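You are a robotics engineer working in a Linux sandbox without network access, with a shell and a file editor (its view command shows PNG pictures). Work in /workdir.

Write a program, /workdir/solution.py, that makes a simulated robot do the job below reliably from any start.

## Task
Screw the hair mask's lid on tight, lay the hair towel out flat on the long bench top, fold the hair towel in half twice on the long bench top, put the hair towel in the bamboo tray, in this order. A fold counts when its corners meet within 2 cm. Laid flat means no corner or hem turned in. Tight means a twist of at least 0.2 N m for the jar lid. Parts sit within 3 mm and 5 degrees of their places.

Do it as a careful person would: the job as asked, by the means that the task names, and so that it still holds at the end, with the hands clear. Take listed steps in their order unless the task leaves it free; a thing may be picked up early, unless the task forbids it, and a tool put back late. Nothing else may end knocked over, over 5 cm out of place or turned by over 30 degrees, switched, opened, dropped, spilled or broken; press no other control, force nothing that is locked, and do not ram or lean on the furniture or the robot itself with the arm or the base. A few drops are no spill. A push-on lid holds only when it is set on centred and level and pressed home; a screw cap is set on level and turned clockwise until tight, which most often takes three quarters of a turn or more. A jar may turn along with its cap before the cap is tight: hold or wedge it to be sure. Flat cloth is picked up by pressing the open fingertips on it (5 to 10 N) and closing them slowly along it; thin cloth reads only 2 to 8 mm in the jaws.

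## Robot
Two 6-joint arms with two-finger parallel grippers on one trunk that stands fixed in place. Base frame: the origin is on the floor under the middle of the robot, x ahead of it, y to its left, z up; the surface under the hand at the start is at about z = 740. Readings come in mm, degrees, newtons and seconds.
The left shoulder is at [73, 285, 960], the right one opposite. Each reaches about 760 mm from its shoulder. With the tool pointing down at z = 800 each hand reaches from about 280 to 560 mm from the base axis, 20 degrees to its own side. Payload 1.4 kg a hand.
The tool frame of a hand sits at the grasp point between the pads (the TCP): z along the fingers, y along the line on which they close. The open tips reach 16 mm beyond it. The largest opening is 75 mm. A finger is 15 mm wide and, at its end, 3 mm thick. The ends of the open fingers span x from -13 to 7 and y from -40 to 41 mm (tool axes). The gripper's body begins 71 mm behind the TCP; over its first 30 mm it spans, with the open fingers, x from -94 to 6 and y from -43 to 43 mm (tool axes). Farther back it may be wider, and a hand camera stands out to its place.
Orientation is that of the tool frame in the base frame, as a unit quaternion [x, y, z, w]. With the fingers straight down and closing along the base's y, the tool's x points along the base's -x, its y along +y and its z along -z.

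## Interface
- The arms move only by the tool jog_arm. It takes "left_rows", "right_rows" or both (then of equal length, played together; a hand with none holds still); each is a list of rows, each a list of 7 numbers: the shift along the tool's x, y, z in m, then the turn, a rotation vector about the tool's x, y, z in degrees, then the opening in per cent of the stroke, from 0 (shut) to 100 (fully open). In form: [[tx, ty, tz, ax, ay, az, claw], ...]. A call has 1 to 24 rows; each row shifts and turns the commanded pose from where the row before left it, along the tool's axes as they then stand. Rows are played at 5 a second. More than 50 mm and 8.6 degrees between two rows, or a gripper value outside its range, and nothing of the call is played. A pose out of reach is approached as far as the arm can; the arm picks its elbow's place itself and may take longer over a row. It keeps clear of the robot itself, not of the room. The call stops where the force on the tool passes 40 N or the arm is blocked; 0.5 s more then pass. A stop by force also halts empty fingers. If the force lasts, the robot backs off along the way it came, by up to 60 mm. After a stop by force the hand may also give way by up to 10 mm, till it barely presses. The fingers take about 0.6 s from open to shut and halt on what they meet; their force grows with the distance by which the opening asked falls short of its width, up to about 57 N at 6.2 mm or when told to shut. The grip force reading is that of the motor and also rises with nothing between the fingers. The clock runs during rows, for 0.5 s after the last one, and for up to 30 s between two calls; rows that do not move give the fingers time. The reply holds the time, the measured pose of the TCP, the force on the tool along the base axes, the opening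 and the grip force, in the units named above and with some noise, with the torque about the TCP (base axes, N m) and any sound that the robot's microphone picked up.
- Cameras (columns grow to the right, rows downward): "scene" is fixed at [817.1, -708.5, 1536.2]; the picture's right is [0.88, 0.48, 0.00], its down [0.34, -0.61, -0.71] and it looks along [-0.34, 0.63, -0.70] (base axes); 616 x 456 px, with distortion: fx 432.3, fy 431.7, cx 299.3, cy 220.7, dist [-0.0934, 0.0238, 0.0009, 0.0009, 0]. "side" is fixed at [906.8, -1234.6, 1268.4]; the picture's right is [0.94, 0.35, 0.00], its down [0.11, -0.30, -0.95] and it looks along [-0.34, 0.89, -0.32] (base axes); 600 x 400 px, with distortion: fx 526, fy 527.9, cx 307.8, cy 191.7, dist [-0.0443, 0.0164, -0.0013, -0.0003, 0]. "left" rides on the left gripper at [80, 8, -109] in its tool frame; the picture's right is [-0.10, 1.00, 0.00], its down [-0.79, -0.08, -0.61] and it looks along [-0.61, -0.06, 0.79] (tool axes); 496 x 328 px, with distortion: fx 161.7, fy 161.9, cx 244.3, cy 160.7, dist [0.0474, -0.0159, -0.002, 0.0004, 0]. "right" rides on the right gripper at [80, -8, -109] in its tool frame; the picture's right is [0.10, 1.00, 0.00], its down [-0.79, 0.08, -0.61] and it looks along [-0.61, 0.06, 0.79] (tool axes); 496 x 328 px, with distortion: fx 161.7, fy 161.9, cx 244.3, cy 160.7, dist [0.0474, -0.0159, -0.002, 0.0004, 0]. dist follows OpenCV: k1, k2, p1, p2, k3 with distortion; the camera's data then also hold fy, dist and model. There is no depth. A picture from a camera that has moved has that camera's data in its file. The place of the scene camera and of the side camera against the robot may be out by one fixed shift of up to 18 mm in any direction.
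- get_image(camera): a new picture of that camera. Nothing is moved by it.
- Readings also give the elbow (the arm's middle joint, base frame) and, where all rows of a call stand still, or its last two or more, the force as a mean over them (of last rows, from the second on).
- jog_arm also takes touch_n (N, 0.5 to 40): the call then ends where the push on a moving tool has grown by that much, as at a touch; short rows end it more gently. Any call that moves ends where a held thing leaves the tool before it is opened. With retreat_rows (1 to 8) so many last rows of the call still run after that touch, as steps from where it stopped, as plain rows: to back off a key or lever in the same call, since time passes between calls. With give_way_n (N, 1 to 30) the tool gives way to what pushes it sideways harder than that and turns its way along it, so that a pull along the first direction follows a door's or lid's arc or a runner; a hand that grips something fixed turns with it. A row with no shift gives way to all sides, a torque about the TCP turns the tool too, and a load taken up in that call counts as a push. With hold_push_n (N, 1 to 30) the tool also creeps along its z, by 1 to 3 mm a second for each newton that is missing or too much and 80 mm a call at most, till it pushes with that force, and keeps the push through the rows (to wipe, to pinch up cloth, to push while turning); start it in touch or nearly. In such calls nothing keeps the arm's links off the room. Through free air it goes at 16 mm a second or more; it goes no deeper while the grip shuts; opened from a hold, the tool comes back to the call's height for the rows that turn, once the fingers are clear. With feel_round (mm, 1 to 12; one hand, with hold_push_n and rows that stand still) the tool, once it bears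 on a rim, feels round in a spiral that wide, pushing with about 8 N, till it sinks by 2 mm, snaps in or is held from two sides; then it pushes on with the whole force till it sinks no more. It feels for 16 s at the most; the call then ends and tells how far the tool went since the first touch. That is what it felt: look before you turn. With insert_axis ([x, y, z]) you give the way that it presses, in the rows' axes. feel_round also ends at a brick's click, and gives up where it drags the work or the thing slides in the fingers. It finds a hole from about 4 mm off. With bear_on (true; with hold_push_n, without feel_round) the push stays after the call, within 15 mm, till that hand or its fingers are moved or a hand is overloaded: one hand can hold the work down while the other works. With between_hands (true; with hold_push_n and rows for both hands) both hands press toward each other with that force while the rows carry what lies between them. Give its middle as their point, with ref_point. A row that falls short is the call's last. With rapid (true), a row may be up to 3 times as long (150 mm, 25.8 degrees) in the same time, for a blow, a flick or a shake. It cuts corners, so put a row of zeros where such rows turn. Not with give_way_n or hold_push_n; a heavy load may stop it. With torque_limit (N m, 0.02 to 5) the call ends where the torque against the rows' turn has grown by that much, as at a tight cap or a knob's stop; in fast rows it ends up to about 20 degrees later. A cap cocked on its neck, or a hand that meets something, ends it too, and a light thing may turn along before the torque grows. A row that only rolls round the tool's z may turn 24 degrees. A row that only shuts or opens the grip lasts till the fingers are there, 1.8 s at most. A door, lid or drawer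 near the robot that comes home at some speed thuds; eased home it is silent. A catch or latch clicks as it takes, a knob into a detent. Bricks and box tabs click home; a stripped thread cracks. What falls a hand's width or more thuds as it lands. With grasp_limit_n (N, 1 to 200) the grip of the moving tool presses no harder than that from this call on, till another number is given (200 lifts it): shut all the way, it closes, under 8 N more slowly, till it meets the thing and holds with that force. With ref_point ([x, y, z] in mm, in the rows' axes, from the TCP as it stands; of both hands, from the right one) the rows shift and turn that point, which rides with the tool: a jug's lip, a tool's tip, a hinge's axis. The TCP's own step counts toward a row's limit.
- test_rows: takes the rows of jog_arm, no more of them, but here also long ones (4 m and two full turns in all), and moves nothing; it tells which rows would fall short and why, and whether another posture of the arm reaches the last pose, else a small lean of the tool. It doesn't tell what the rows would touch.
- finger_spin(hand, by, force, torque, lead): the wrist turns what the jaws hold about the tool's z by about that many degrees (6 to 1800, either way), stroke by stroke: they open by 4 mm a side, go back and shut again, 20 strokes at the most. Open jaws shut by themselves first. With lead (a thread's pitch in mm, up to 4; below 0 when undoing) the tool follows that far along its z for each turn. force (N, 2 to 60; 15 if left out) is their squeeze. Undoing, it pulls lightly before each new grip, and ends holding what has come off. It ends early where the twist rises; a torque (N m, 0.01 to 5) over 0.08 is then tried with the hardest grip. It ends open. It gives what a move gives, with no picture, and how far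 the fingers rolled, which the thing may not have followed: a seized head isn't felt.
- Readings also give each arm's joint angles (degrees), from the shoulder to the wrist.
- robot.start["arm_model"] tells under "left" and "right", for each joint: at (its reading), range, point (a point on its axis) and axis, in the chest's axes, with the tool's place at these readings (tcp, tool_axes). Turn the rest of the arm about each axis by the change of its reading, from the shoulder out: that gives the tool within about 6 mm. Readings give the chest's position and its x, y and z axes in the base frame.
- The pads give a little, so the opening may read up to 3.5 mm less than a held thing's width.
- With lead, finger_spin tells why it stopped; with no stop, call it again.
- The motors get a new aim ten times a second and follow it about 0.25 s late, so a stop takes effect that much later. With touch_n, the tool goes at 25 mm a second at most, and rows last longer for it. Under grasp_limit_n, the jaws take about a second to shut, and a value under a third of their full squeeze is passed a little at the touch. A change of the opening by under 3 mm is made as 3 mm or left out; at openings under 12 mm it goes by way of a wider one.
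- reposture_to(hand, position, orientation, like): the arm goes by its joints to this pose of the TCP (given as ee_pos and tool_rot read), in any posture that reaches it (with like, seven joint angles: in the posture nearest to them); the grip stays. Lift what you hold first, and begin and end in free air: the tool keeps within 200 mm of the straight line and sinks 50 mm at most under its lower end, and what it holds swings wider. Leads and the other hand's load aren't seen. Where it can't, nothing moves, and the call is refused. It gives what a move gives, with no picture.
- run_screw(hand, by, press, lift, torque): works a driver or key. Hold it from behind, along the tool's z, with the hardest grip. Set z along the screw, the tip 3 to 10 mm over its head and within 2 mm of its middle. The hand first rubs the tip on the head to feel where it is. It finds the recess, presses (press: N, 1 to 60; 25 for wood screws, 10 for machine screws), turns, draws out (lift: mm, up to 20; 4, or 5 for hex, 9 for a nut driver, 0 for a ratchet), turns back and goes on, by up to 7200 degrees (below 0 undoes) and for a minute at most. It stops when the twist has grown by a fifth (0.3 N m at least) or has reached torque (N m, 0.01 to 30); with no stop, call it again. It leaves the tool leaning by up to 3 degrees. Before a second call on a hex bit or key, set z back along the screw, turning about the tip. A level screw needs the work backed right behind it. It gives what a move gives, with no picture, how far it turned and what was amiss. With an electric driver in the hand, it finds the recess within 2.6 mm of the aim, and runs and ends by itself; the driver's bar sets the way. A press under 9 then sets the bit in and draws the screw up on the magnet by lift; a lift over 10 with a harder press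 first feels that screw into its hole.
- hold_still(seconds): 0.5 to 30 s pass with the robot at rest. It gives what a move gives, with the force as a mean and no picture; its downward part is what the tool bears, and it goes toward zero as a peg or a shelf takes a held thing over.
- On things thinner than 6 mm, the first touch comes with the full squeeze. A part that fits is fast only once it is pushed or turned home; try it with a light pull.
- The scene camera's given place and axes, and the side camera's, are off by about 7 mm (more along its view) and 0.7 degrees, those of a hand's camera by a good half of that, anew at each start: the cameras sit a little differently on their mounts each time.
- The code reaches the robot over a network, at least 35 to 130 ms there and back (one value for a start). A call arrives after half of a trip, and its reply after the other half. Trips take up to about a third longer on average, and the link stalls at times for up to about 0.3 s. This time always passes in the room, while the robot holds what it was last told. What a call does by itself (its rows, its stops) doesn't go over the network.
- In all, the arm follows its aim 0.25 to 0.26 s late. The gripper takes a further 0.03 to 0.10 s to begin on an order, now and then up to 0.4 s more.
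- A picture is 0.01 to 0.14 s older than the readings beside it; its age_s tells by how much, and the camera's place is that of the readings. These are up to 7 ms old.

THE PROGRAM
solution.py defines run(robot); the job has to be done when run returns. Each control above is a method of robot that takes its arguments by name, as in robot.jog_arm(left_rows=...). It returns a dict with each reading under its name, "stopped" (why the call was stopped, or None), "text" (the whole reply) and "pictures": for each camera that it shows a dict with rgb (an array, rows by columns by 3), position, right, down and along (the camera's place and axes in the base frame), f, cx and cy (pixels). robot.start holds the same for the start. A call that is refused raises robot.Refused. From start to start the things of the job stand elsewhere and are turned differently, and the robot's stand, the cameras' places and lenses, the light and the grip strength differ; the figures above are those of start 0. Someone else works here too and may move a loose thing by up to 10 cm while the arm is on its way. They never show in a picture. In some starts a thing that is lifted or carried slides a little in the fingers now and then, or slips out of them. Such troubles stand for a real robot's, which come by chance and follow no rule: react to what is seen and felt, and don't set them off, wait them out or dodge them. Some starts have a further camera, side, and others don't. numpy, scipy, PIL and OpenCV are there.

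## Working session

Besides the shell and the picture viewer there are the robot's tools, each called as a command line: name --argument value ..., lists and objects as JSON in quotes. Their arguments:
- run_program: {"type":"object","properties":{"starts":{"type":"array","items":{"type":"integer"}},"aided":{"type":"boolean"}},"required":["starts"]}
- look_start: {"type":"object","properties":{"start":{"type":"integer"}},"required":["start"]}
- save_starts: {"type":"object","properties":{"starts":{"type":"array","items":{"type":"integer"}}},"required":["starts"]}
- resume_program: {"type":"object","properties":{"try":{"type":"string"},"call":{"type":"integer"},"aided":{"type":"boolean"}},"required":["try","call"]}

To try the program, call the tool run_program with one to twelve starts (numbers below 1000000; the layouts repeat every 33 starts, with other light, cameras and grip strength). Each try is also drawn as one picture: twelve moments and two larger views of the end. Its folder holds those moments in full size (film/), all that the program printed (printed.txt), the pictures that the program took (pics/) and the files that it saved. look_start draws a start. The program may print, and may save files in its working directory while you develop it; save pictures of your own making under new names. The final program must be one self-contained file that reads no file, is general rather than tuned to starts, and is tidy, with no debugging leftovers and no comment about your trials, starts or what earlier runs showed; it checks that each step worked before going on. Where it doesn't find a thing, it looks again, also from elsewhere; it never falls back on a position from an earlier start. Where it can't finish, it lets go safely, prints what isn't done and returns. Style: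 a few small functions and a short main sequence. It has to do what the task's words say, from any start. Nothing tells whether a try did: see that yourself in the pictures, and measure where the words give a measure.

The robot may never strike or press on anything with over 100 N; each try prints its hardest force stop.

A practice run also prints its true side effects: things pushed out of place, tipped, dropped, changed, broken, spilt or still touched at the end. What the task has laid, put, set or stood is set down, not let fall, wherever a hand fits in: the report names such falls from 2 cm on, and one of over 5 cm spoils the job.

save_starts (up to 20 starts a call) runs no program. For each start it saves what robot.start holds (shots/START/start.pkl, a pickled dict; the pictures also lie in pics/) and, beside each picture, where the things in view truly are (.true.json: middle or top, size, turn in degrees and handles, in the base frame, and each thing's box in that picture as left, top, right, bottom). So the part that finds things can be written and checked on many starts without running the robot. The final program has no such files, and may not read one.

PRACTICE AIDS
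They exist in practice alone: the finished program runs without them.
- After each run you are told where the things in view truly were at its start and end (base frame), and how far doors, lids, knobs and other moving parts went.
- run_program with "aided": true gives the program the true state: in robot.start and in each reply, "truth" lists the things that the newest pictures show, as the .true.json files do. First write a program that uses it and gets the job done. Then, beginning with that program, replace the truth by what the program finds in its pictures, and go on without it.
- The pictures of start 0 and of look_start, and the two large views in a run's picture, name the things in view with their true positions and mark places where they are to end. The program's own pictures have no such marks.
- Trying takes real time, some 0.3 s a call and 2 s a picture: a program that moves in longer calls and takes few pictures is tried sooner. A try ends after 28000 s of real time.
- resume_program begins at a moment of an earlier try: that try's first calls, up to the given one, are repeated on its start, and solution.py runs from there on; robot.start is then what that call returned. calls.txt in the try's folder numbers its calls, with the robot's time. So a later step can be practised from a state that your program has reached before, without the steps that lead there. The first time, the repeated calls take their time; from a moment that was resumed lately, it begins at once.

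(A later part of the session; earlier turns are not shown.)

```bash
cd /workdir; cat dev/src/b_sight.py dev/src/c_room.py
```

```text
# ------------------------------------------------------------------- cameras

class Camera:
    """A camera, fixed in the room or riding on an arm, with the error found in its mount."""

    def __init__(self, name, data, arm=None):
        self.name, self.arm, self.error = name, arm, np.zeros(6)
        self.place, self.axes = given_pose(data)
        if arm:
            tcp, tool = arm.read_pose
            self.place, self.axes = tool.T @ (self.place - tcp) - TIP, tool.T @ self.axes

    def adapt(self, pictures, bench):
        """Learn how warm and how bright the bench top looks to this camera."""
        points = grid(bench.centre, 800, 12).reshape(-1, 3)
        points = points[bench.outside(points) < 0]
        seen = np.concatenate([p.colours(p.pixels(points)) for p in pictures if p.camera is self])
        seen = seen[warmth(seen) > 0.05]
        self.wood, self.light = np.median(warmth(seen)), np.percentile(seen.sum(-1), 70)


def given_pose(data):
    return np.array(data['position']), np.array([data['right'], data['down'], data['along']]).T


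def warmth(rgb):
    """Above 0 for wood, about 0 for grey, well below 0 for the towel."""
    return (rgb[..., 0] - rgb[..., 2]) / (rgb.sum(-1) + 15)


# Corners of the parts of a hand that its own camera sees, in tool axes from the fingertips.
FINGER = np.array([[9, -1, 2], [9, 5, 2], [12, 25, -62], [12, 25, -95], [-35, -1, -85]])
PALM = np.array([[12, y, z] for y in (-44, 44) for z in (-79, -120)])


class Picture:
    def __init__(self, camera, data):
        self.camera = camera
        self.rgb = cv2.GaussianBlur(np.asarray(data['rgb'], np.float32), (0, 0), 0.6)
        self.focal = np.array([data['f'], data.get('fy', data['f'])])
        self.middle = np.array([data['cx'], data['cy']])
        self.dist = np.array(data.get('dist', np.zeros(5)), float)
        if camera.arm:
            place, axes = given_pose(data)
            tool = axes @ camera.axes.T
            self.read_tip = place - tool @ camera.place
            self.q = inverse(camera.arm.base, self.read_tip, tool)
        self.locate()
        self.hand = np.zeros(self.rgb.shape[:2], np.uint8)
        if camera.arm:
            finger = FINGER + [0, camera.arm.gap / 2, 0]
            for part in finger, finger * [1, -1, 1], PALM:
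                outline = self.pixels(self.tip + part @ self.tool.T).round().astype(np.int32)
                cv2.fillConvexPoly(self.hand, cv2.convexHull(outline), 1)

    def locate(self):
        camera, arm = self.camera, self.camera.arm
        self.tip, self.tool = chain(arm.base, self.q + arm.offset)[2:] if arm else (0, np.eye(3))
        self.place = self.tip + self.tool @ (camera.place + camera.error[:3])
        self.axes = self.tool @ camera.axes @ rotation(camera.error[3:])

    def distorted(self, xy):
        k1, k2, p1, p2 = self.dist[:4]
        square = (xy ** 2).sum(-1, keepdims=True)
        return (xy * (1 + k1 * square + k2 * square ** 2) + [p2, p1] * (square + 2 * xy ** 2)
                + 2 * np.array([p1, p2]) * xy.prod(-1, keepdims=True))

    def pixels(self, points):
        """Where points show; those out of view come far outside the picture."""
        local = (points - self.place) @ self.axes
        xy = local[..., :2] / np.maximum(local[..., 2:], 0.1 * norm(local)[..., None])
        inside = norm(xy)[..., None] < 1.85
        return np.where(inside, self.distorted(xy) * self.focal, -1e4) + self.middle

    def local_rays(self, pixels):
        xy = seen = (pixels - self.middle) / self.focal
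        for _ in range(6):
            xy = xy + seen - self.distorted(xy)
        return unit(np.concatenate([xy, np.ones_like(xy[..., :1])], -1))

    def rays(self, pixels):
        return self.local_rays(pixels) @ self.axes.T

    def colours(self, pixels):
        """The colours at these pixels, NaN outside the picture."""
        rows, columns = pixels[..., 1], pixels[..., 0]
        return np.stack([map_coordinates(plane, [rows, columns], order=1, cval=np.nan)
                         for plane in self.rgb.transpose(2, 0, 1)], -1)

    def tint(self, rgb):
        """Warmth beyond that of the bench top; NaN where the dark robot is in the way."""
        tint, light = warmth(rgb) - self.camera.wood, rgb.sum(-1) / self.camera.light
        hidden = (light < 0.15) | ((light < 0.5) & (abs(tint - GREY_TINT) < 0.065))
        return np.where(hidden, np.nan, tint)

    def tints(self, points):
        pixels = self.pixels(points)
        hidden = map_coordinates(self.hand, [pixels[..., 1], pixels[..., 0]], order=0)
        return np.where(hidden, np.nan, self.tint(self.colours(pixels)))

    def sharpness(self, points):
        """Pixels for each square millimetre of a level surface at these points."""
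        way = self.place - points
        return self.focal[0] ** 2 * abs(way[..., 2]) / norm(way) ** 3

    def edges(self, pixels, normal, feature, reach):
        """Near each pixel, where the feature falls most steeply along the normal, and how far."""
        steps = np.arange(-reach - 1.5, reach + 1.6, 0.5)
        line = pixels[:, None] + steps[:, None] * normal[:, None]
        along = normal[:, None, ::-1] * [1, -1]
        profile = feature(sum(self.colours(line + k * along) for k in (-1, 0, 1)) / 3)
        fall = np.nan_to_num(profile[:, :-4] - profile[:, 4:])
        best = fall[:, 1:-1].argmax(1)
        before, peak, after = (fall[np.arange(len(best)), best + k] for k in range(3))
        shift = steps[best + 3] + (after - before) / np.maximum(8 * peak - 4 * (before + after), 1e-9)
        clear = (np.maximum(before, after) <= peak) & (np.minimum(before, after) > 0)
        return pixels + shift[:, None] * normal, np.where(clear, peak, 0)

    def normals(self, points, outward):
        """In the picture, the outward direction of a level edge through each point."""
        pixels = self.pixels(points)
        normal = unit(self.pixels(points + np.cross(UP, outward)) - pixels)[:, ::-1] * [1, -1]
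        return normal * np.sign((normal * (self.pixels(points + outward) - pixels)).sum(1))[:, None]


# ------------------------------------------------------------ finding things

BENCH_SIZE, TRAY_SIZE, BOARD_SIZE = (810.0, 1400.0), (330.0, 220.0), (170.0, 80.0)
TRAY_HEIGHT, BOARD_HEIGHT = 30.0, 8.0
GREY_TINT, TRAY_TINT, TOWEL_TINT = -0.115, 0.08, -0.29


def grid(centre, half, step, height=0.0):
    """Points of a square on a level; the first index runs along x and the second along y."""
    steps = np.arange(-(half // step), half // step + 1) * step
    return at(centre, height) + np.stack(np.meshgrid(steps, steps, [0], indexing='ij'), -1)[:, :, 0]


class Shape:
    """A level rectangle whose first side runs along its yaw; with a radius it grows round."""

    def __init__(self, centre, yaw=0.0, size=(0, 0), height=0.0, radius=0.0):
        self.centre, self.yaw, self.size = at(centre, height), yaw, np.array(size, float)
        self.height, self.radius, self.axes = height, radius, turn(2, yaw)[:, :2]

    def point(self, local):
        return self.centre + np.asarray(local) @ self.axes.T

    def outside(self, points):
        """How far points lie outside it; below 0 inside."""
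        beyond = abs((points - self.centre) @ self.axes) - self.size / 2
        return norm(np.maximum(beyond, 0)) + np.minimum(beyond.max(-1), 0) - self.radius

    def outline(self, count):
        """So many points along each side, and the outward direction at each."""
        shares = np.linspace(-1, 1, count + 2)[1:-1, None]
        sides = np.array([[1, 0], [0, 1], [-1, 0], [0, -1]])
        points = np.concatenate([side + shares * side[::-1] for side in sides]) * self.size / 2
        return self.point(points), np.repeat(sides, count, 0) @ self.axes.T


def blend(pictures, points, vote, doubt=0.03):
    """The pictures' votes for these points, weighed by sharpness; 0 where none sees them."""
    votes = np.array([vote(picture, points) for picture in pictures])
    weights = np.array([p.sharpness(points) for p in pictures]) * ~np.isnan(votes)
    return (np.nansum(votes * weights, 0) / (weights.sum(0) + doubt)).astype(np.float32)


def match(votes, points, band, size=(0, 0), radius=0.0, allowed=True):
    """The shape with the most votes just inside its outline and the fewest just outside."""
    step, height = points[1, 0, 0] - points[0, 0, 0], points[0, 0, 2] - BENCH_Z
    around = grid([0, 0], norm(np.array(size)) / 2 + radius + band, step)
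    best = -np.inf, None
    for yaw in range(-90, 90, 2) if size[0] else [0]:
        outside = Shape([0, 0], yaw, size, radius=radius).outside(around)
        inner, outer = (np.clip(k * outside / step, 0, 1) * (abs(outside) < band) for k in (-1, 1))
        kernel = (inner / inner.sum() - outer / outer.sum()).astype(np.float32)
        score = cv2.filter2D(votes, -1, kernel, borderType=cv2.BORDER_CONSTANT) * allowed
        if score.max() > best[0]:
            best = score.max(), Shape(points.reshape(-1, 3)[score.argmax()], yaw, size, height, radius)
    return best


def like(tint):
    """A vote that is 1 for this tint, and -1 for the bench top and for what is far from both."""
    return lambda picture, points: np.clip(1.4 - 3 * abs(picture.tints(points) / tint - 1), -1, 1)


def find_bench(pictures):
    def wooden(picture, points):
        seen = picture.colours(picture.pixels(points))
        return np.where(seen.sum(-1) > 150, np.clip(warmth(seen) / 0.05 - 1.3, -1, 1), np.nan)

    points = grid([400, 100], 1600, 16)
    return match(blend(pictures, points, wooden, 0.003), points, 80, BENCH_SIZE)[1]


def find_tray(pictures, bench):
    points = grid(bench.centre, 780, 5, 0.6 * TRAY_HEIGHT)
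    votes = blend(pictures, points, like(TRAY_TINT))
    score, rough = match(votes, points, 30, TRAY_SIZE, allowed=bench.outside(points) < -80)
    return measure_tray(pictures, rough) if score > 0.5 else None


def measure_tray(pictures, rough):
    """The tray by its outline in the hands' pictures, or None if that is not near the rough place."""
    def moved(x):
        return Shape(rough.centre[:2] + x[:2], rough.yaw + x[2], TRAY_SIZE, TRAY_HEIGHT)

    def misfit(x):
        points = moved(x).outline(25)[0]
        return np.concatenate([x / 30] + [((picture.pixels(points - drop) - pixels) * normal).sum(1)[good]
                                          for picture, drop, pixels, normal, good in found])

    x = np.zeros(3)
    for reach in (14, 8, 4):
        (points, outward), found = moved(x).outline(25), []
        for picture in (picture for picture in pictures if picture.camera.arm):
            drop = (((picture.place - points) * outward).sum(1) > 0)[:, None] * TRAY_HEIGHT * UP
            normal = picture.normals(points - drop, outward)
            pixels, fall = picture.edges(picture.pixels(points - drop), normal, picture.tint, reach)
            inner, outer = (picture.tint(picture.colours(pixels + k * normal)) for k in (-2.5, 2.5))
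            good = (fall > 0.015) & (inner > TRAY_TINT / 2) & (abs(outer) < TRAY_TINT / 2)
            found.append((picture, drop, pixels, normal, good))
        x = least_squares(misfit, x, loss='soft_l1').x
    seen = sum(good.reshape(4, -1).sum(1) for *_, good in found)
    return moved(x) if min(seen[0] + seen[2], seen[1] + seen[3]) >= 10 else None


def find_board(pictures, bench, tray):
    """The board has the bench's colour, but it is paler and has sharp edges."""
    def paler(picture, points):
        seen = picture.colours(picture.pixels(points))
        wood = (abs(picture.tint(seen)) < 0.04).astype(np.float32)
        light = np.log(np.nan_to_num(seen.sum(-1)) + 1) * wood
        around = cv2.blur(light, (9, 9)) / (cv2.blur(wood, (9, 9)) + 1e-6)
        return np.where(wood > 0, np.clip((light - around) / 0.07, -1, 1), np.nan)

    points = grid([350, 0], 720, 3, BOARD_HEIGHT)
    votes = blend([picture for picture in pictures if picture.camera.arm], points, paler)
    votes *= (bench.outside(points) < -15) & (tray.outside(points) > 30)
    score, board = match(votes, points, 9, BOARD_SIZE)
    return board if score > 0.4 else None


class Round:
    """A round thing: its tint and the rings (radius, height) that make its outline."""

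    def __init__(self, name, tint, width, rings):
        self.name, self.tint, self.width, self.rings = name, tint, width, rings
        self.top_radius, self.height = rings[0]

    def search(self, pictures, near, half, allowed):
        """Its rough place within a square, or None."""
        points = grid(near, half, 3, self.height + 2)
        votes = blend(pictures, points, like(self.tint))
        score, shape = match(votes, points, 12, radius=self.top_radius, allowed=allowed(points))
        return at(shape.centre, 0) if score > 0.6 else None

    def measure(self, picture, foot):
        """The middle of its foot by its outline in one picture, or None."""
        circle = np.array([heading(angle) for angle in range(0, 360, 5)])
        normal, sign = circle[::2, :2], np.sign(self.tint)
        rings = np.concatenate([radius * circle + height * UP for radius, height in self.rings])
        for reach in (9, 5, 3):
            outline = rings[(picture.pixels(foot + rings) @ normal.T).argmax(0)]
            pixels, fall = picture.edges(picture.pixels(foot + outline), normal,
                                         lambda rgb: sign * picture.tint(rgb), reach)
            inner = picture.tint(picture.colours(pixels - 2.5 * normal))
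            outer = picture.tint(picture.colours(pixels + 2.5 * normal))
            good = (fall > 0.015) & (abs(inner / self.tint - 1) < 0.6) & (abs(outer) < 0.045)
            if good.sum() < 14:
                return None

            def misfit(shift):
                seen = picture.pixels(foot + flat(shift) + outline)
                return ((seen - pixels) * normal).sum(1)[good]

            foot = foot + flat(least_squares(misfit, [0, 0], loss='soft_l1').x)
        return foot


JAR = Round('jar', -0.07, 56, [(25, 56), (28, 44), (28, 40)])
LID = Round('lid', 0.12, 58, [(29, 14), (29, 0)])


# --------------------------------------------------------------- calibration

# How far the joints (degrees), a camera's mount (mm, degrees) and the fingertips (mm) may be out.
ARM_DOUBT = np.array([1.5, 2.0, 2.0, 3.0, 3.0, 3.0, 2.5, 2.5, 2.5, 0.3, 0.3, 0.3])
TIP_DOUBT = 4.0
PLAY = 0.35


def bench_edges(picture, bench, reach):
    """Rays (camera axes) to the edges of the bench top, with each one's place on the outline."""
    points, outward = bench.outline(70)
    normal = picture.normals(points, outward)
    pixels, fall = picture.edges(picture.pixels(points), normal, warmth, reach)
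    inner, outer = (picture.colours(pixels + k * normal) for k in (-3, 3))
    good = ((fall > 0.02) & (warmth(inner) > 0.07) & (warmth(outer) < 0.6 * warmth(inner))
            & (warmth(outer) > -0.1) & (outer.sum(-1) > 0.5 * inner.sum(-1))
            & (((points - picture.place) * outward).sum(1) > 0))
    return np.flatnonzero(good), picture.local_rays(pixels[good])


def edge_misfit(picture, points, outward, rays, slack):
    """How far the rays miss the edges, less what the play in the joints explains."""
    planes = unit(np.cross(points - picture.place, np.cross(UP, outward))) @ picture.axes
    miss = (planes * rays).sum(1) * picture.focal[0]
    weight = 1 / np.sqrt(1 + abs(miss) / slack)
    lever = np.cross(rays, planes) * weight[:, None] * picture.focal[0] * np.radians(PLAY)
    play = np.linalg.solve(lever.T @ lever + np.eye(3), lever.T @ (weight * miss))
    return np.r_[weight * miss - lever @ play, play, (picture.tip - picture.read_tip) / TIP_DOUBT]


def calibrate(pictures, rough):
    """Fit the bench, the joints' offsets and the hand cameras' mounts to the bench's edges."""
    cameras = list(dict.fromkeys(picture.camera for picture in pictures))

    def assume(x):
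        for camera, errors in zip(cameras, x[3:].reshape(-1, 12) * ARM_DOUBT):
            camera.arm.offset, camera.error = errors[:6], errors[6:]
        for picture in pictures:
            picture.locate()
        return Shape(rough.centre[:2] + 10 * x[:2], rough.yaw + x[2], BENCH_SIZE)

    def misfit(x):
        points, outward = assume(x).outline(70)
        return np.concatenate([x[3:], x[:3] / 5] + [
            edge_misfit(picture, points[index], outward[index], rays, reach / 4)
            for picture, (index, rays) in zip(pictures, found)])

    x = np.zeros(3 + 12 * len(cameras))
    for reach in (24, 24, 14, 14, 7, 7, 4, 4, 4):
        bench = assume(x)
        found = [bench_edges(picture, bench, reach) for picture in pictures]
        misses = misfit(x)
        slopes = [(misfit(x + step) - misses) / 0.01 for step in 0.01 * np.eye(len(x))]
        x = x - np.linalg.lstsq(np.transpose(slopes), misses, rcond=None)[0]
    return assume(x)


# ------------------------------------------------------------------ the room

# Places (x, y to the arm's own side, height) with pitch and roll from which a hand views the bench.
VIEWS = [(300, 310, 215, 0, 0), (430, 330, 200, 3, 0), (400, 430, 170, 0, 75),
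         (430, 170, 170, 0, -75), (600, 160, 130, 45, 0), (400, 160, 220, 6, 20),
         (560, 330, 300, 60, -40)]


class Room:
    """The robot and what it has found out about its bench."""

    def __init__(self, robot):
        self.robot, self.body = robot, Body(robot)
        self.cameras = {name: Camera(name, data, getattr(self.body, name, None))
                        for name, data in robot.start['pictures'].items()}
        self.places = {JAR: None, LID: None}
        self.bench = self.tray = self.board = self.heap = self.site = None
        self.slack = 0

    def look(self, name):
        return Picture(self.cameras[name], self.robot.get_image(camera=name)['pictures'][name])

    def tour(self, views):
        """Pictures of both hands from these views, and of the room's cameras."""
        pictures = []
        for x, y, height, pitch, roll in views:
            self.body.move({arm: arm.pose(at([x, y * arm.sign], height), pitch, roll * arm.sign)
                            for arm in self.body.arms}, speed=240)
            pictures += [self.look(arm.name) for arm in self.body.arms]
        return pictures + [self.look(name) for name, camera in self.cameras.items() if not camera.arm]

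    def survey(self):
        """Calibrate the arms and find the things on the bench."""
        pictures = [Picture(self.cameras[name], data) for name, data in self.robot.start['pictures'].items()]
        pictures += self.tour(VIEWS)
        self.bench = calibrate([p for p in pictures if p.camera.arm], find_bench(pictures))
        self.body.update(self.body.reply)
        for arm in self.body.arms:
            arm.aim = arm.aim + arm.offset
        for camera in self.cameras.values():
            camera.adapt(pictures, self.bench)
        self.take_stock(pictures)

    def take_stock(self, pictures):
        """Find the things in these pictures, and in more of them if one is missing."""
        for views in VIEWS[::-2], VIEWS, None:
            self.tray = find_tray(pictures, self.bench)
            if self.tray:
                self.board, self.heap = find_board(pictures, self.bench, self.tray), find_heap(pictures, self.bench)
                for thing in self.places:
                    self.places[thing] = thing.search(pictures, self.bench.centre, 780, self.is_open)
                if all(found is not None for found in (self.board, self.heap, *self.places.values())):
                    return
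            log('stock incomplete',self.tray,self.board,self.heap,self.places)
            if views:
                pictures = self.tour(views)
        raise Trouble('not all things can be found on the bench')

    def find_towel(self):
        """Look over the bench for the towel, and for the tray."""
        for views in VIEWS[1::2], VIEWS:
            pictures = self.tour(views)
            self.tray, self.heap = find_tray(pictures, self.bench) or self.tray, find_heap(pictures, self.bench)
            log('tray err',TRAYERR(self.tray))
            if self.heap:
                return
        raise Trouble('the towel is not on the bench')

    def follow_tray(self, picture):
        """Take the tray's place from this picture, where it shows well enough."""
        tray = measure_tray([picture], self.tray) or find_tray([picture], self.bench)
        log('tray err',TRAYERR(tray),'was',TRAYERR(self.tray))
        self.tray = tray or self.tray

    def nearest(self, point):
        return min(self.body.arms, key=lambda arm: norm(point - arm.base))

    def is_open(self, points):
        return (self.bench.outside(points) < 0) & (self.tray.outside(points) > 0)

    def support(self, point, radius):
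        """The height at which a round thing rests there: on the board, partly on it, or off it."""
        return BOARD_HEIGHT * np.clip(0.6 - self.board.outside(point) / radius * 0.6, 0, 1)

    def clearance(self, points, but=None):
        """The distance from these points to the nearest thing that stands on the bench."""
        things = [Shape(place, radius=thing.width / 2) for thing, place in self.places.items() if thing is not but]
        return np.min([shape.outside(points) for shape in things + [self.tray, self.heap]], 0)

    def free_spot(self, arm, wish, thing, room=75, least_x=230):
        """The clear, flat spot nearest to the wish where this hand can stand upright."""
        points = grid(arm.base, 420, 10).reshape(-1, 3)
        free = np.min([self.clearance(points, thing), self.board.outside(points) + 10,
                       20 - self.bench.outside(points)], 0)
        reach = abs(norm(points[:, :2] - arm.base[:2]) - 355)
        cost = norm(points - at(wish, 0)) + 20 * np.maximum(room - free, 0) + 1e4 * ((reach > 50) | (points[:, 0] < least_x))
        return points[cost.argmin()]


def parked(arm):
    return arm.pose(at([370, 450 * arm.sign], 220), 30)


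def find_heap(pictures, bench):
    points = grid(bench.centre, 780, 5, 10)
    blue = blend(pictures, points, like(TOWEL_TINT)) * (bench.outside(points) < 0) > 0
    _, labels, stats, _ = cv2.connectedComponentsWithStats(blue.astype(np.uint8))
    if stats[1:, cv2.CC_STAT_AREA].max(initial=0) < 150:
        return None
    inside = points[labels == 1 + stats[1:, cv2.CC_STAT_AREA].argmax()]
    centre, size, yaw = cv2.minAreaRect(inside[:, :2].astype(np.float32))
    return Shape(centre, yaw, size)
```

```bash
cd /workdir; cat dev/src/e_towel.py; cat dev/src/g_main.py
```

```text
# ----------------------------------------------------------------- the towel

WIDTH, LENGTH = 262.0, 436.0
HELD = WIDTH / 2 - 9
JAWS = 44.0
REACH = 650.0
PINCH_PUSH = 7.0


def find_site(room):
    """Where the towel can lie flat with its corners in reach: x of the shape points away."""
    centres, best = grid([450, 0], 420, 7)[35:85].reshape(-1, 3), (np.inf, None)
    things = (room.tray.outline(12)[0], 22), (room.board.outline(12)[0], 12), (room.places[JAR][None], 90)
    for yaw in range(-30, 61, 5):
        towel = Shape([0, 0], yaw, (WIDTH, LENGTH))
        margins = [towel.outside(points - centres[:, None]).min(1) - gap for points, gap in things]
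        margins.append(-25 - room.bench.outside(centres[:, None] + towel.outline(4)[0]).max(1))
        cost = abs(yaw) / 3 + sum(12 * np.maximum(-margin, 0) + np.maximum(20 - margin, 0) for margin in margins)
        for arm in room.body.arms:
            near, far, wrist = ((centres + towel.point([x, 180 * arm.sign]) - arm.base)[:, :2]
                                for x in (-HELD, HELD, HELD - 170))
            cost += np.maximum(norm(far) - 520, 0) / 2 + 10 * np.maximum(norm(wrist) - 485, 0)
            cost += 4 * np.maximum(220 - near[:, 0], 0) + 4 * np.maximum(295 - norm(near), 0) + norm(wrist) / 50
        if cost.min() < best[0]:
            best = cost.min(), Shape(centres[cost.argmin()], yaw, (WIDTH, LENGTH))
    return best[1]


def cloth(picture, points):
    """A vote that is 1 on the towel and -1 off it."""
    return np.clip((TOWEL_TINT / 2 - 0.01 - picture.tints(points)) / 0.06, -1, 1)


class Patch:
    """The towel as pictures show it from above, within a square."""

    def __init__(self, room, pictures, centre, half, height=5.0):
        self.grid = grid(centre, half, 2, height)
        self.votes = blend(pictures, self.grid, cloth, 0.002)
        blue = ((self.votes > 0) & (room.bench.outside(self.grid) < 0)).astype(np.uint8)
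        blue = cv2.morphologyEx(blue, cv2.MORPH_OPEN, np.ones((2, 2), np.uint8))
        blue[:-1, :-1] = blue[1:, 1:]
        _, labels, stats, _ = cv2.connectedComponentsWithStats(blue)
        large = np.flatnonzero(stats[1:, cv2.CC_STAT_AREA] > 100) + 1
        self.mask = np.isin(labels, large)
        self.points = self.grid[self.mask]

    def tip(self, direction):
        """The point that sticks out farthest in this direction."""
        if not len(self.points):
            raise Trouble('the towel is not where it was laid')
        return self.points[(self.points @ direction).argmax()]

    def around(self, point, radius):
        return self.points[norm(self.points - point) < radius]

    def footing(self, arm, yaw, direction):
        """The farthest place in this direction where the arm's open jaws, across the yaw, both stand on cloth."""
        jaws = Shape([0, 0], yaw, (18, JAWS + 10)).outside(grid([0, 0], 36, 2)) < 0
        places = self.grid[cv2.filter2D(self.mask * 1.0, -1, jaws / jaws.sum()) > 0.97]
        places = places[norm((places - arm.base)[:, :2]) < REACH]
        if not len(places):
            raise Trouble('the towel is not where it was laid')
        return places[(places @ direction).argmax()]


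def view(arm, point, height=130.0):
    """The pose from which the hand's camera has this point in the middle of its free view."""
    for pitch in range(0, 66, 3):
        back, _, up = turn(1, -pitch) @ [-83, 0, 125]
        ahead = back + (height + up) * np.tan(np.radians(pitch + 12))
        tip = at(point - ahead * unit(flat(point - arm.base)), height)
        if arm.reaches(tip, arm.posed(tip, pitch)):
            break
    return arm.pose(tip, pitch)


def find_end(room, arm, guess, direction):
    """A place for a pinch just inside the towel's farthest tip in this direction, or None."""
    for _ in range(5):
        arm.grip = 56
        room.body.move({arm: view(arm, guess)})
        patch = Patch(room, [room.look(arm.name)], guess, 200)
        if not len(patch.points):
            return None
        tip = patch.tip(direction)
        last, guess = guess, patch.around(tip, 50).mean(0)
        log('end',arm.name,tip[:2],guess[:2],NEAR(tip))
        if norm(flat(guess - last)) < 20:
            return guess
    return None


def least_tilt(arm, point, yaw, drift=0):
    """How far the hand must tilt to come down on the point, and drift from it, with its jaws across the yaw."""
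    places = at(point, 0), at(point, 45), at(point + drift, 0)
    return next((tilt for tilt in range(46) if all(arm.reaches(p, leaning(yaw, tilt)) for p in places)), np.inf)


def level_jaws(arm, point, yaw, drift=0):
    """The tool's axes for a pinch, with the jaws as nearly across the yaw as the arm allows."""
    for turned in sorted(range(-90, 91, 10), key=abs):
        tilt = least_tilt(arm, point, yaw + turned, drift)
        if tilt < np.inf:
            return leaning(yaw + turned, tilt)
    raise Trouble('the %s hand cannot reach the towel' % arm.name)


def over(arm, place, height, share=0):
    """The pose for a pinch at a place: (point, yaw, drift). The drift is the hand's way while it closes."""
    point, _, drift = place
    tool = level_jaws(arm, *place)
    return at(point + share * drift, height + 8 * np.sin(np.radians(tilt_of(tool)))), tool


def touch(body, places, opening):
    """Press the open fingertips on the cloth."""
    for arm in places:
        arm.grip = opening
    body.move({arm: [over(arm, place, 40), over(arm, place, 14)] for arm, place in places.items()}, speed=130)
    body.settle(places, 2.5)
    body.move({arm: over(arm, place, 2) for arm, place in places.items()}, speed=25)
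    body.press(places, PINCH_PUSH)


def gather(body, places):
    """Close the pressing fingertips along the cloth. True if all hands hold it."""
    body.move({arm: over(arm, place, 3, 1) for arm, place in places.items()}, push=PINCH_PUSH, opening=0, rows=8)
    body.press(places, PINCH_PUSH)
    log('pinch',[(a.name,a.gap,round(tilt_of(a.tool))) for a in places])
    return all(map(has_cloth, places))


def pinch(body, places, opening):
    touch(body, places, opening)
    return gather(body, places)


def has_cloth(arm):
    return arm.grip == 0 and 1.5 < arm.gap < 30


def carry(body, routes, speed=120):
    """Move hands that hold the towel, and make sure that they still do."""
    if not body.move(routes, speed, smooth=True):
        raise Trouble('a hand met something')
    if not all(map(has_cloth, routes)):
        raise Trouble('the towel slipped out of the fingers')


def release(body, drifts, opening):
    """Open the fingers while they press lightly, which spreads the pinched cloth, and rise."""
    body.press(drifts, 3)
    body.move({arm: arm.shifted(drift) for arm, drift in drifts.items()}, push=3, opening=opening, rows=6)
    body.move({arm: arm.shifted(55 * UP) for arm in drifts}, speed=140)


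def grab_end(room, arm, guess, direction, inset=0):
    """Pinch the towel at its farthest tip in this direction, or this much farther in."""
    for attempt in range(3):
        guess = find_end(room, arm, guess, direction)
        if guess is None:
            break
        point = guess - (inset + 8 * attempt) * direction
        if pinch(room.body, {arm: (point, bearing(point - arm.base), np.zeros(3))}, 52 + 8 * attempt):
            return
        release(room.body, {arm: np.zeros(3)}, 52)
    raise Trouble('the towel could not be pinched')


def lay_tail(room, arm):
    """Let the towel hang from one hand, then draw it down so that its lowest corner trails.

    Returns the tip of that corner, as the other hand sees it.
    """
    body, site, other = room.body, room.site, room.body.other(arm)
    x = site.centre[0] - 20
    y = arm.sign * max(arm.sign * site.centre[1] - 160, 300 - np.sqrt(650 ** 2 - (x - 60) ** 2))
    start = arm.goal()[0]
    rise = [arm.pose(at(start, 200), 25), arm.pose(at((start + at([x, y], 0)) / 2, 470), 70)]
    carry(body, {arm: rise + [arm.pose(at([x, y], 530), 75)]}, 240)
    TW('hang')
    body.move({arm: [arm.pose(at([x, y + arm.sign * along], height), pitch)
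                     for along, height, pitch in ((40, 480, 65), (280, 250, 40), (520, 65, 15))]}, smooth=True)
    TW('tail')
    middle = at([x, y + 80 * arm.sign], 0)
    body.move({other: view(other, middle, 220)})
    return Patch(room, [room.look(other.name)], middle, 300).tip(heading(90 * other.sign))


def facing(arm, point, yaw, tilt=0):
    """The hand with its jaws across this yaw; near the bench both fingertips are at one height."""
    if point[2] < BENCH_Z + 60:
        return arm.pose(point, tilt, yaw=yaw)
    return arm.pose(point, tilt, np.clip(wrap(yaw - bearing(point - arm.base)), -100, 100))


def both(body, site, half, *stops):
    """Routes for hands that hold a line 2 * half long across the site: stops are (x, height, tilt)."""
    return {arm: [facing(arm, at(site.point([x, half * arm.sign]), height), site.yaw, tilt)
                  for x, height, tilt in stops] for arm in body.arms}


def stretch(body, site, stop):
    """Lift the cloth and draw the hands apart till it is taut. Returns half their distance."""
    half = norm(flat(body.left.tip - body.right.tip)) / 2 - 10
    carry(body, {arm: [arm.shifted(40 * UP)] + route for arm, route in both(body, site, half, stop).items()}, 200)
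    while half < 260:
        half += 12
        body.move(both(body, site, half, stop), speed=60)
        taut = norm(body.left.tip - body.right.tip) / 2
        if half - taut > 10:
            break
    return taut


def clear_line(room, half, x):
    """The site, moved along its length till hands that let go at x, half out from its middle, miss the tray."""
    site = room.site
    side = np.sign((room.tray.centre - site.centre) @ site.axes[:, 1])
    shift = next((s for s in range(0, 60, 5) if room.tray.outside(site.point([x, side * (half + JAWS - s)])) > 22), 60)
    if shift: log('   clear shift',shift)
    return Shape(site.point([0, -side * shift]), site.yaw)


def hold_diagonal(room, folded):
    """Get two opposite corners into the hands: the lowest point of a hanging towel is a corner.

    A folded towel is first taken well inside its edges, where only its top layer is caught.
    """
    body = room.body
    way = unit(flat(body.left.base - room.heap.centre))
    tip = room.heap.centre + 120 * way
    for hanging in range(5):
        holder = room.nearest(tip)
        taker = body.other(holder)
        body.move({taker: parked(taker)})
        grab_end(room, holder, tip - 30 * way, way, 25 * (folded and not hanging))
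        tip, way = lay_tail(room, holder), heading(90 * taker.sign)
        log('tip',tip[:2],NEAR(tip),'apart %.0f'%norm(flat(tip - holder.tip)))
        if hanging and norm(flat(tip - holder.tip)) > 400:
            return grab_end(room, taker, tip - 30 * way, way)
        body.set_grip({holder: 56}, 3)
        body.move({holder: holder.shifted(80 * UP)})
    raise Trouble('the towel does not hang open')


def lay_flaps(room):
    """Stretch the diagonal and lay it down, with the two other corners trailing outward."""
    body = room.body
    half = stretch(body, room.site, (100, 290, 35))
    TW('diagonal')
    line = clear_line(room, half, -108)
    body.move(both(body, line, half, (140, 215, 30), (-10, 80, 15), (-108, 14, 5)), smooth=True, speed=160)
    release(body, {arm: np.zeros(3) for arm in body.arms}, 52)
    TW('flaps')


def hem_signs(picture, points):
    """Where a hem shows that runs along the second index: as an outline, or as a thin shadow."""
    def beside(plane, steps):
        return np.roll(plane, steps, 0), np.roll(plane, -steps, 0)

    rgb = picture.colours(picture.pixels(points))
    on, light = (cv2.blur(np.nan_to_num(plane).astype(np.float32), (15, 1))
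                 for plane in (cloth(picture, points), np.log(rgb.sum(-1) + 10)))
    inner, outer = beside(on, 4)
    shadow = (np.minimum(*beside(light, 3)) - light) / 0.03 - 0.4
    return np.clip(np.where(outer > 0.5, shadow, -outer), 0, 1) * (inner > 0.5)


def find_hem(pictures, site, side):
    """The long hem that lies on top and faces this side (1 is far), and how much of it shows."""
    lattice, best = grid([0, 0], 330, 2)[70:-70, :, :2] * [side, 1], (-1, None)
    for turned in range(-44, 45, 4):
        points = Shape(site.centre, site.yaw + turned, height=6).point(lattice)
        signs = np.max([hem_signs(picture, points) for picture in pictures], 0)
        near = cv2.blur(cv2.dilate(signs, np.ones((9, 1))), (1, 5))
        score = cv2.blur(near, (int(LENGTH / 2), 1), borderType=cv2.BORDER_CONSTANT)
        if score.max() > best[0]:
            best = score.max(), Shape(points.reshape(-1, 3)[score.argmax()], site.yaw + turned)
    return best


def lay_edge(room, side):
    """Brush the hanging towel's free edge onto the bench and draw the held edge to this side."""
    body = room.body
    half = min(stretch(body, room.site, (-150 * side, 300, 5)), LENGTH / 2)
    TW('edge')
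    line = clear_line(room, half, side * HELD)
    stops = (-150, 262, 5), (-140, 225, 5), (-45, 125, 5), (65, 40, 5), (HELD, 9, 5)
    body.move(both(body, line, half, *[(side * x, *rest) for x, *rest in stops]), smooth=True, speed=160)
    release(body, {arm: line.axes[:, 1] * arm.sign * JAWS / 2 for arm in body.arms}, JAWS)
    TW('released')


def boxed(points, yaw):
    """The smallest rectangle round the points, with its yaw as near to this one as can be."""
    centre, size, turned = cv2.minAreaRect(points[:, :2].astype(np.float32))
    quarters = round((yaw - turned) / 90)
    return Shape(centre, turned + 90 * quarters, size[::-1] if quarters % 2 else size)


def outline(room, pictures, expected):
    """The rectangle that the towel fills, and the depth of the deepest dent in it."""
    patch = Patch(room, pictures, expected.centre, expected.size[1] / 2 + 160)
    if not len(patch.points):
        raise Trouble('the towel is not where it was laid')
    box = boxed(patch.points, expected.yaw)
    missing = cv2.distanceTransform(1 - patch.mask.astype(np.uint8), cv2.DIST_L2, 5) * 2
    return box, missing[box.outside(patch.grid) < 0].max()


def bluntness(room, picture, box, key):
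    """How much of the tip is missing at the corner key = (far or near, left or right)."""
    patch = Patch(room, [picture], box.point(key * box.size / 2), 160, 4)
    if not len(patch.points):
        return np.inf
    near = patch.around(patch.tip(box.axes @ key), 100)
    square = boxed(near, box.yaw)
    return norm((near - square.point(key * (square.size + 2) / 2))[:, :2]).min()


class Sheet:
    """The towel as it lies, seen from above each of its corners."""

    def __init__(self, room, expected, first=1):
        body, pictures = room.body, {}
        for side in first, -first:
            body.move({arm: view(arm, expected.point([side, arm.sign] * expected.size / 2 * [0.65, 0.8]), 170)
                       for arm in body.arms})
            pictures.update({(side, arm.sign): room.look(arm.name) for arm in body.arms})
        self.pictures = list(pictures.values())
        self.box, dent = outline(room, self.pictures, expected)
        blunt = max(bluntness(room, picture, self.box, key) for key, picture in pictures.items())
        self.flat = dent < 28 and blunt < 10 and all(self.box.size > [WIDTH - 8, LENGTH - 18])
        log('sheet',self.flat,self.box.centre[:2],'%.1f'%self.box.yaw,self.box.size,'dent %.0f blunt %.0f'%(dent,blunt)); TW('   ')


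def hem_ends(room, hem, side):
    """For each hand, the place for a pinch at its end of the hem, as seen from right above."""
    body, frame = room.body, hem.axes * [side, 1]
    places = {arm: hem.centre + frame @ [-9, (LENGTH / 2 - 27) * arm.sign] for arm in body.arms}
    for _ in range(3):
        body.move({arm: view(arm, places[arm], 120) for arm in body.arms})
        last, places = places, {
            arm: Patch(room, [room.look(arm.name)], places[arm], 130).footing(arm, hem.yaw, frame @ [0.7, arm.sign])
            for arm in body.arms}
        for arm in body.arms: log('hem end',arm.name,places[arm][:2],NEAR(places[arm]))
        if max(norm(flat(places[arm] - last[arm])) for arm in body.arms) < 25:
            break
    return places


def inward(arm, hem):
    """The way a hand goes while it closes, so that its inner finger stands still."""
    return -JAWS / 2 * arm.sign * hem.axes[:, 1]


def take_hem(room, hem, side):
    """Grip both ends of a long hem. True if both hands hold."""
    places = hem_ends(room, hem, side)
    return pinch(room.body, {arm: (place, hem.yaw, inward(arm, hem)) for arm, place in places.items()}, JAWS)


def lay_flat(room, folded):
    """Open the towel, then lift it by its top hem and lay it out, from either side in turn, till it is flat."""
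    hold_diagonal(room, folded)
    lay_flaps(room)
    side = 1
    for _ in range(9):
        sheet = Sheet(room, room.site, -side)
        if sheet.flat:
            return sheet.box
        score, hem = find_hem(sheet.pictures, room.site, side)
        log('hem %.2f'%score,hem.yaw-room.site.yaw)
        if score < 0.6:
            break
        if take_hem(room, hem, side):
            lay_edge(room, side)
            side = -side
        else:
            release(room.body, {arm: -inward(arm, hem) for arm in room.body.arms}, JAWS)
    raise Trouble('the towel does not come to lie flat')


# ------------------------------------------------------------------- the job

def withdraw(room):
    """Lower whatever the hands hold till it rests, let go and take the hands away."""
    body = room.body
    for arm in body.arms:
        arm.rest()
    holders = [arm for arm in body.arms if has_cloth(arm)]
    if holders:
        body.move({arm: arm.pose(at(arm.tip, 40), 10) for arm in holders}, speed=100)
    body.set_grip({arm: 56 for arm in body.arms}, 3)
    body.move({arm: [arm.shifted(60 * UP), parked(arm)] for arm in body.arms})


def tidy_towel(room):
    sheet = lay_flat(room, find_site(room))
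    log('FLAT',G['S'].n)
    side = np.sign((room.tray.centre - sheet.centre) @ sheet.axes[:, 1])
    strip = fold_lengthwise(room, sheet)
    log('FOLD1',G['S'].n)
    packet = fold_across(room, strip, side)
    log('FOLD2',G['S'].n)
    put_in_tray(room, packet, side)
    log('TRAY',G['S'].n)


def attempt(room, step, tries):
    """Do a step; after any trouble let go, look at the bench anew and begin it again."""
    for _ in range(tries):
        try:
            return step(room)
        except Trouble as trouble:
            log('TROUBLE',G['S'].n,trouble); TW('   ')
            last = trouble
            withdraw(room)
            room.look_round()
    raise last
```

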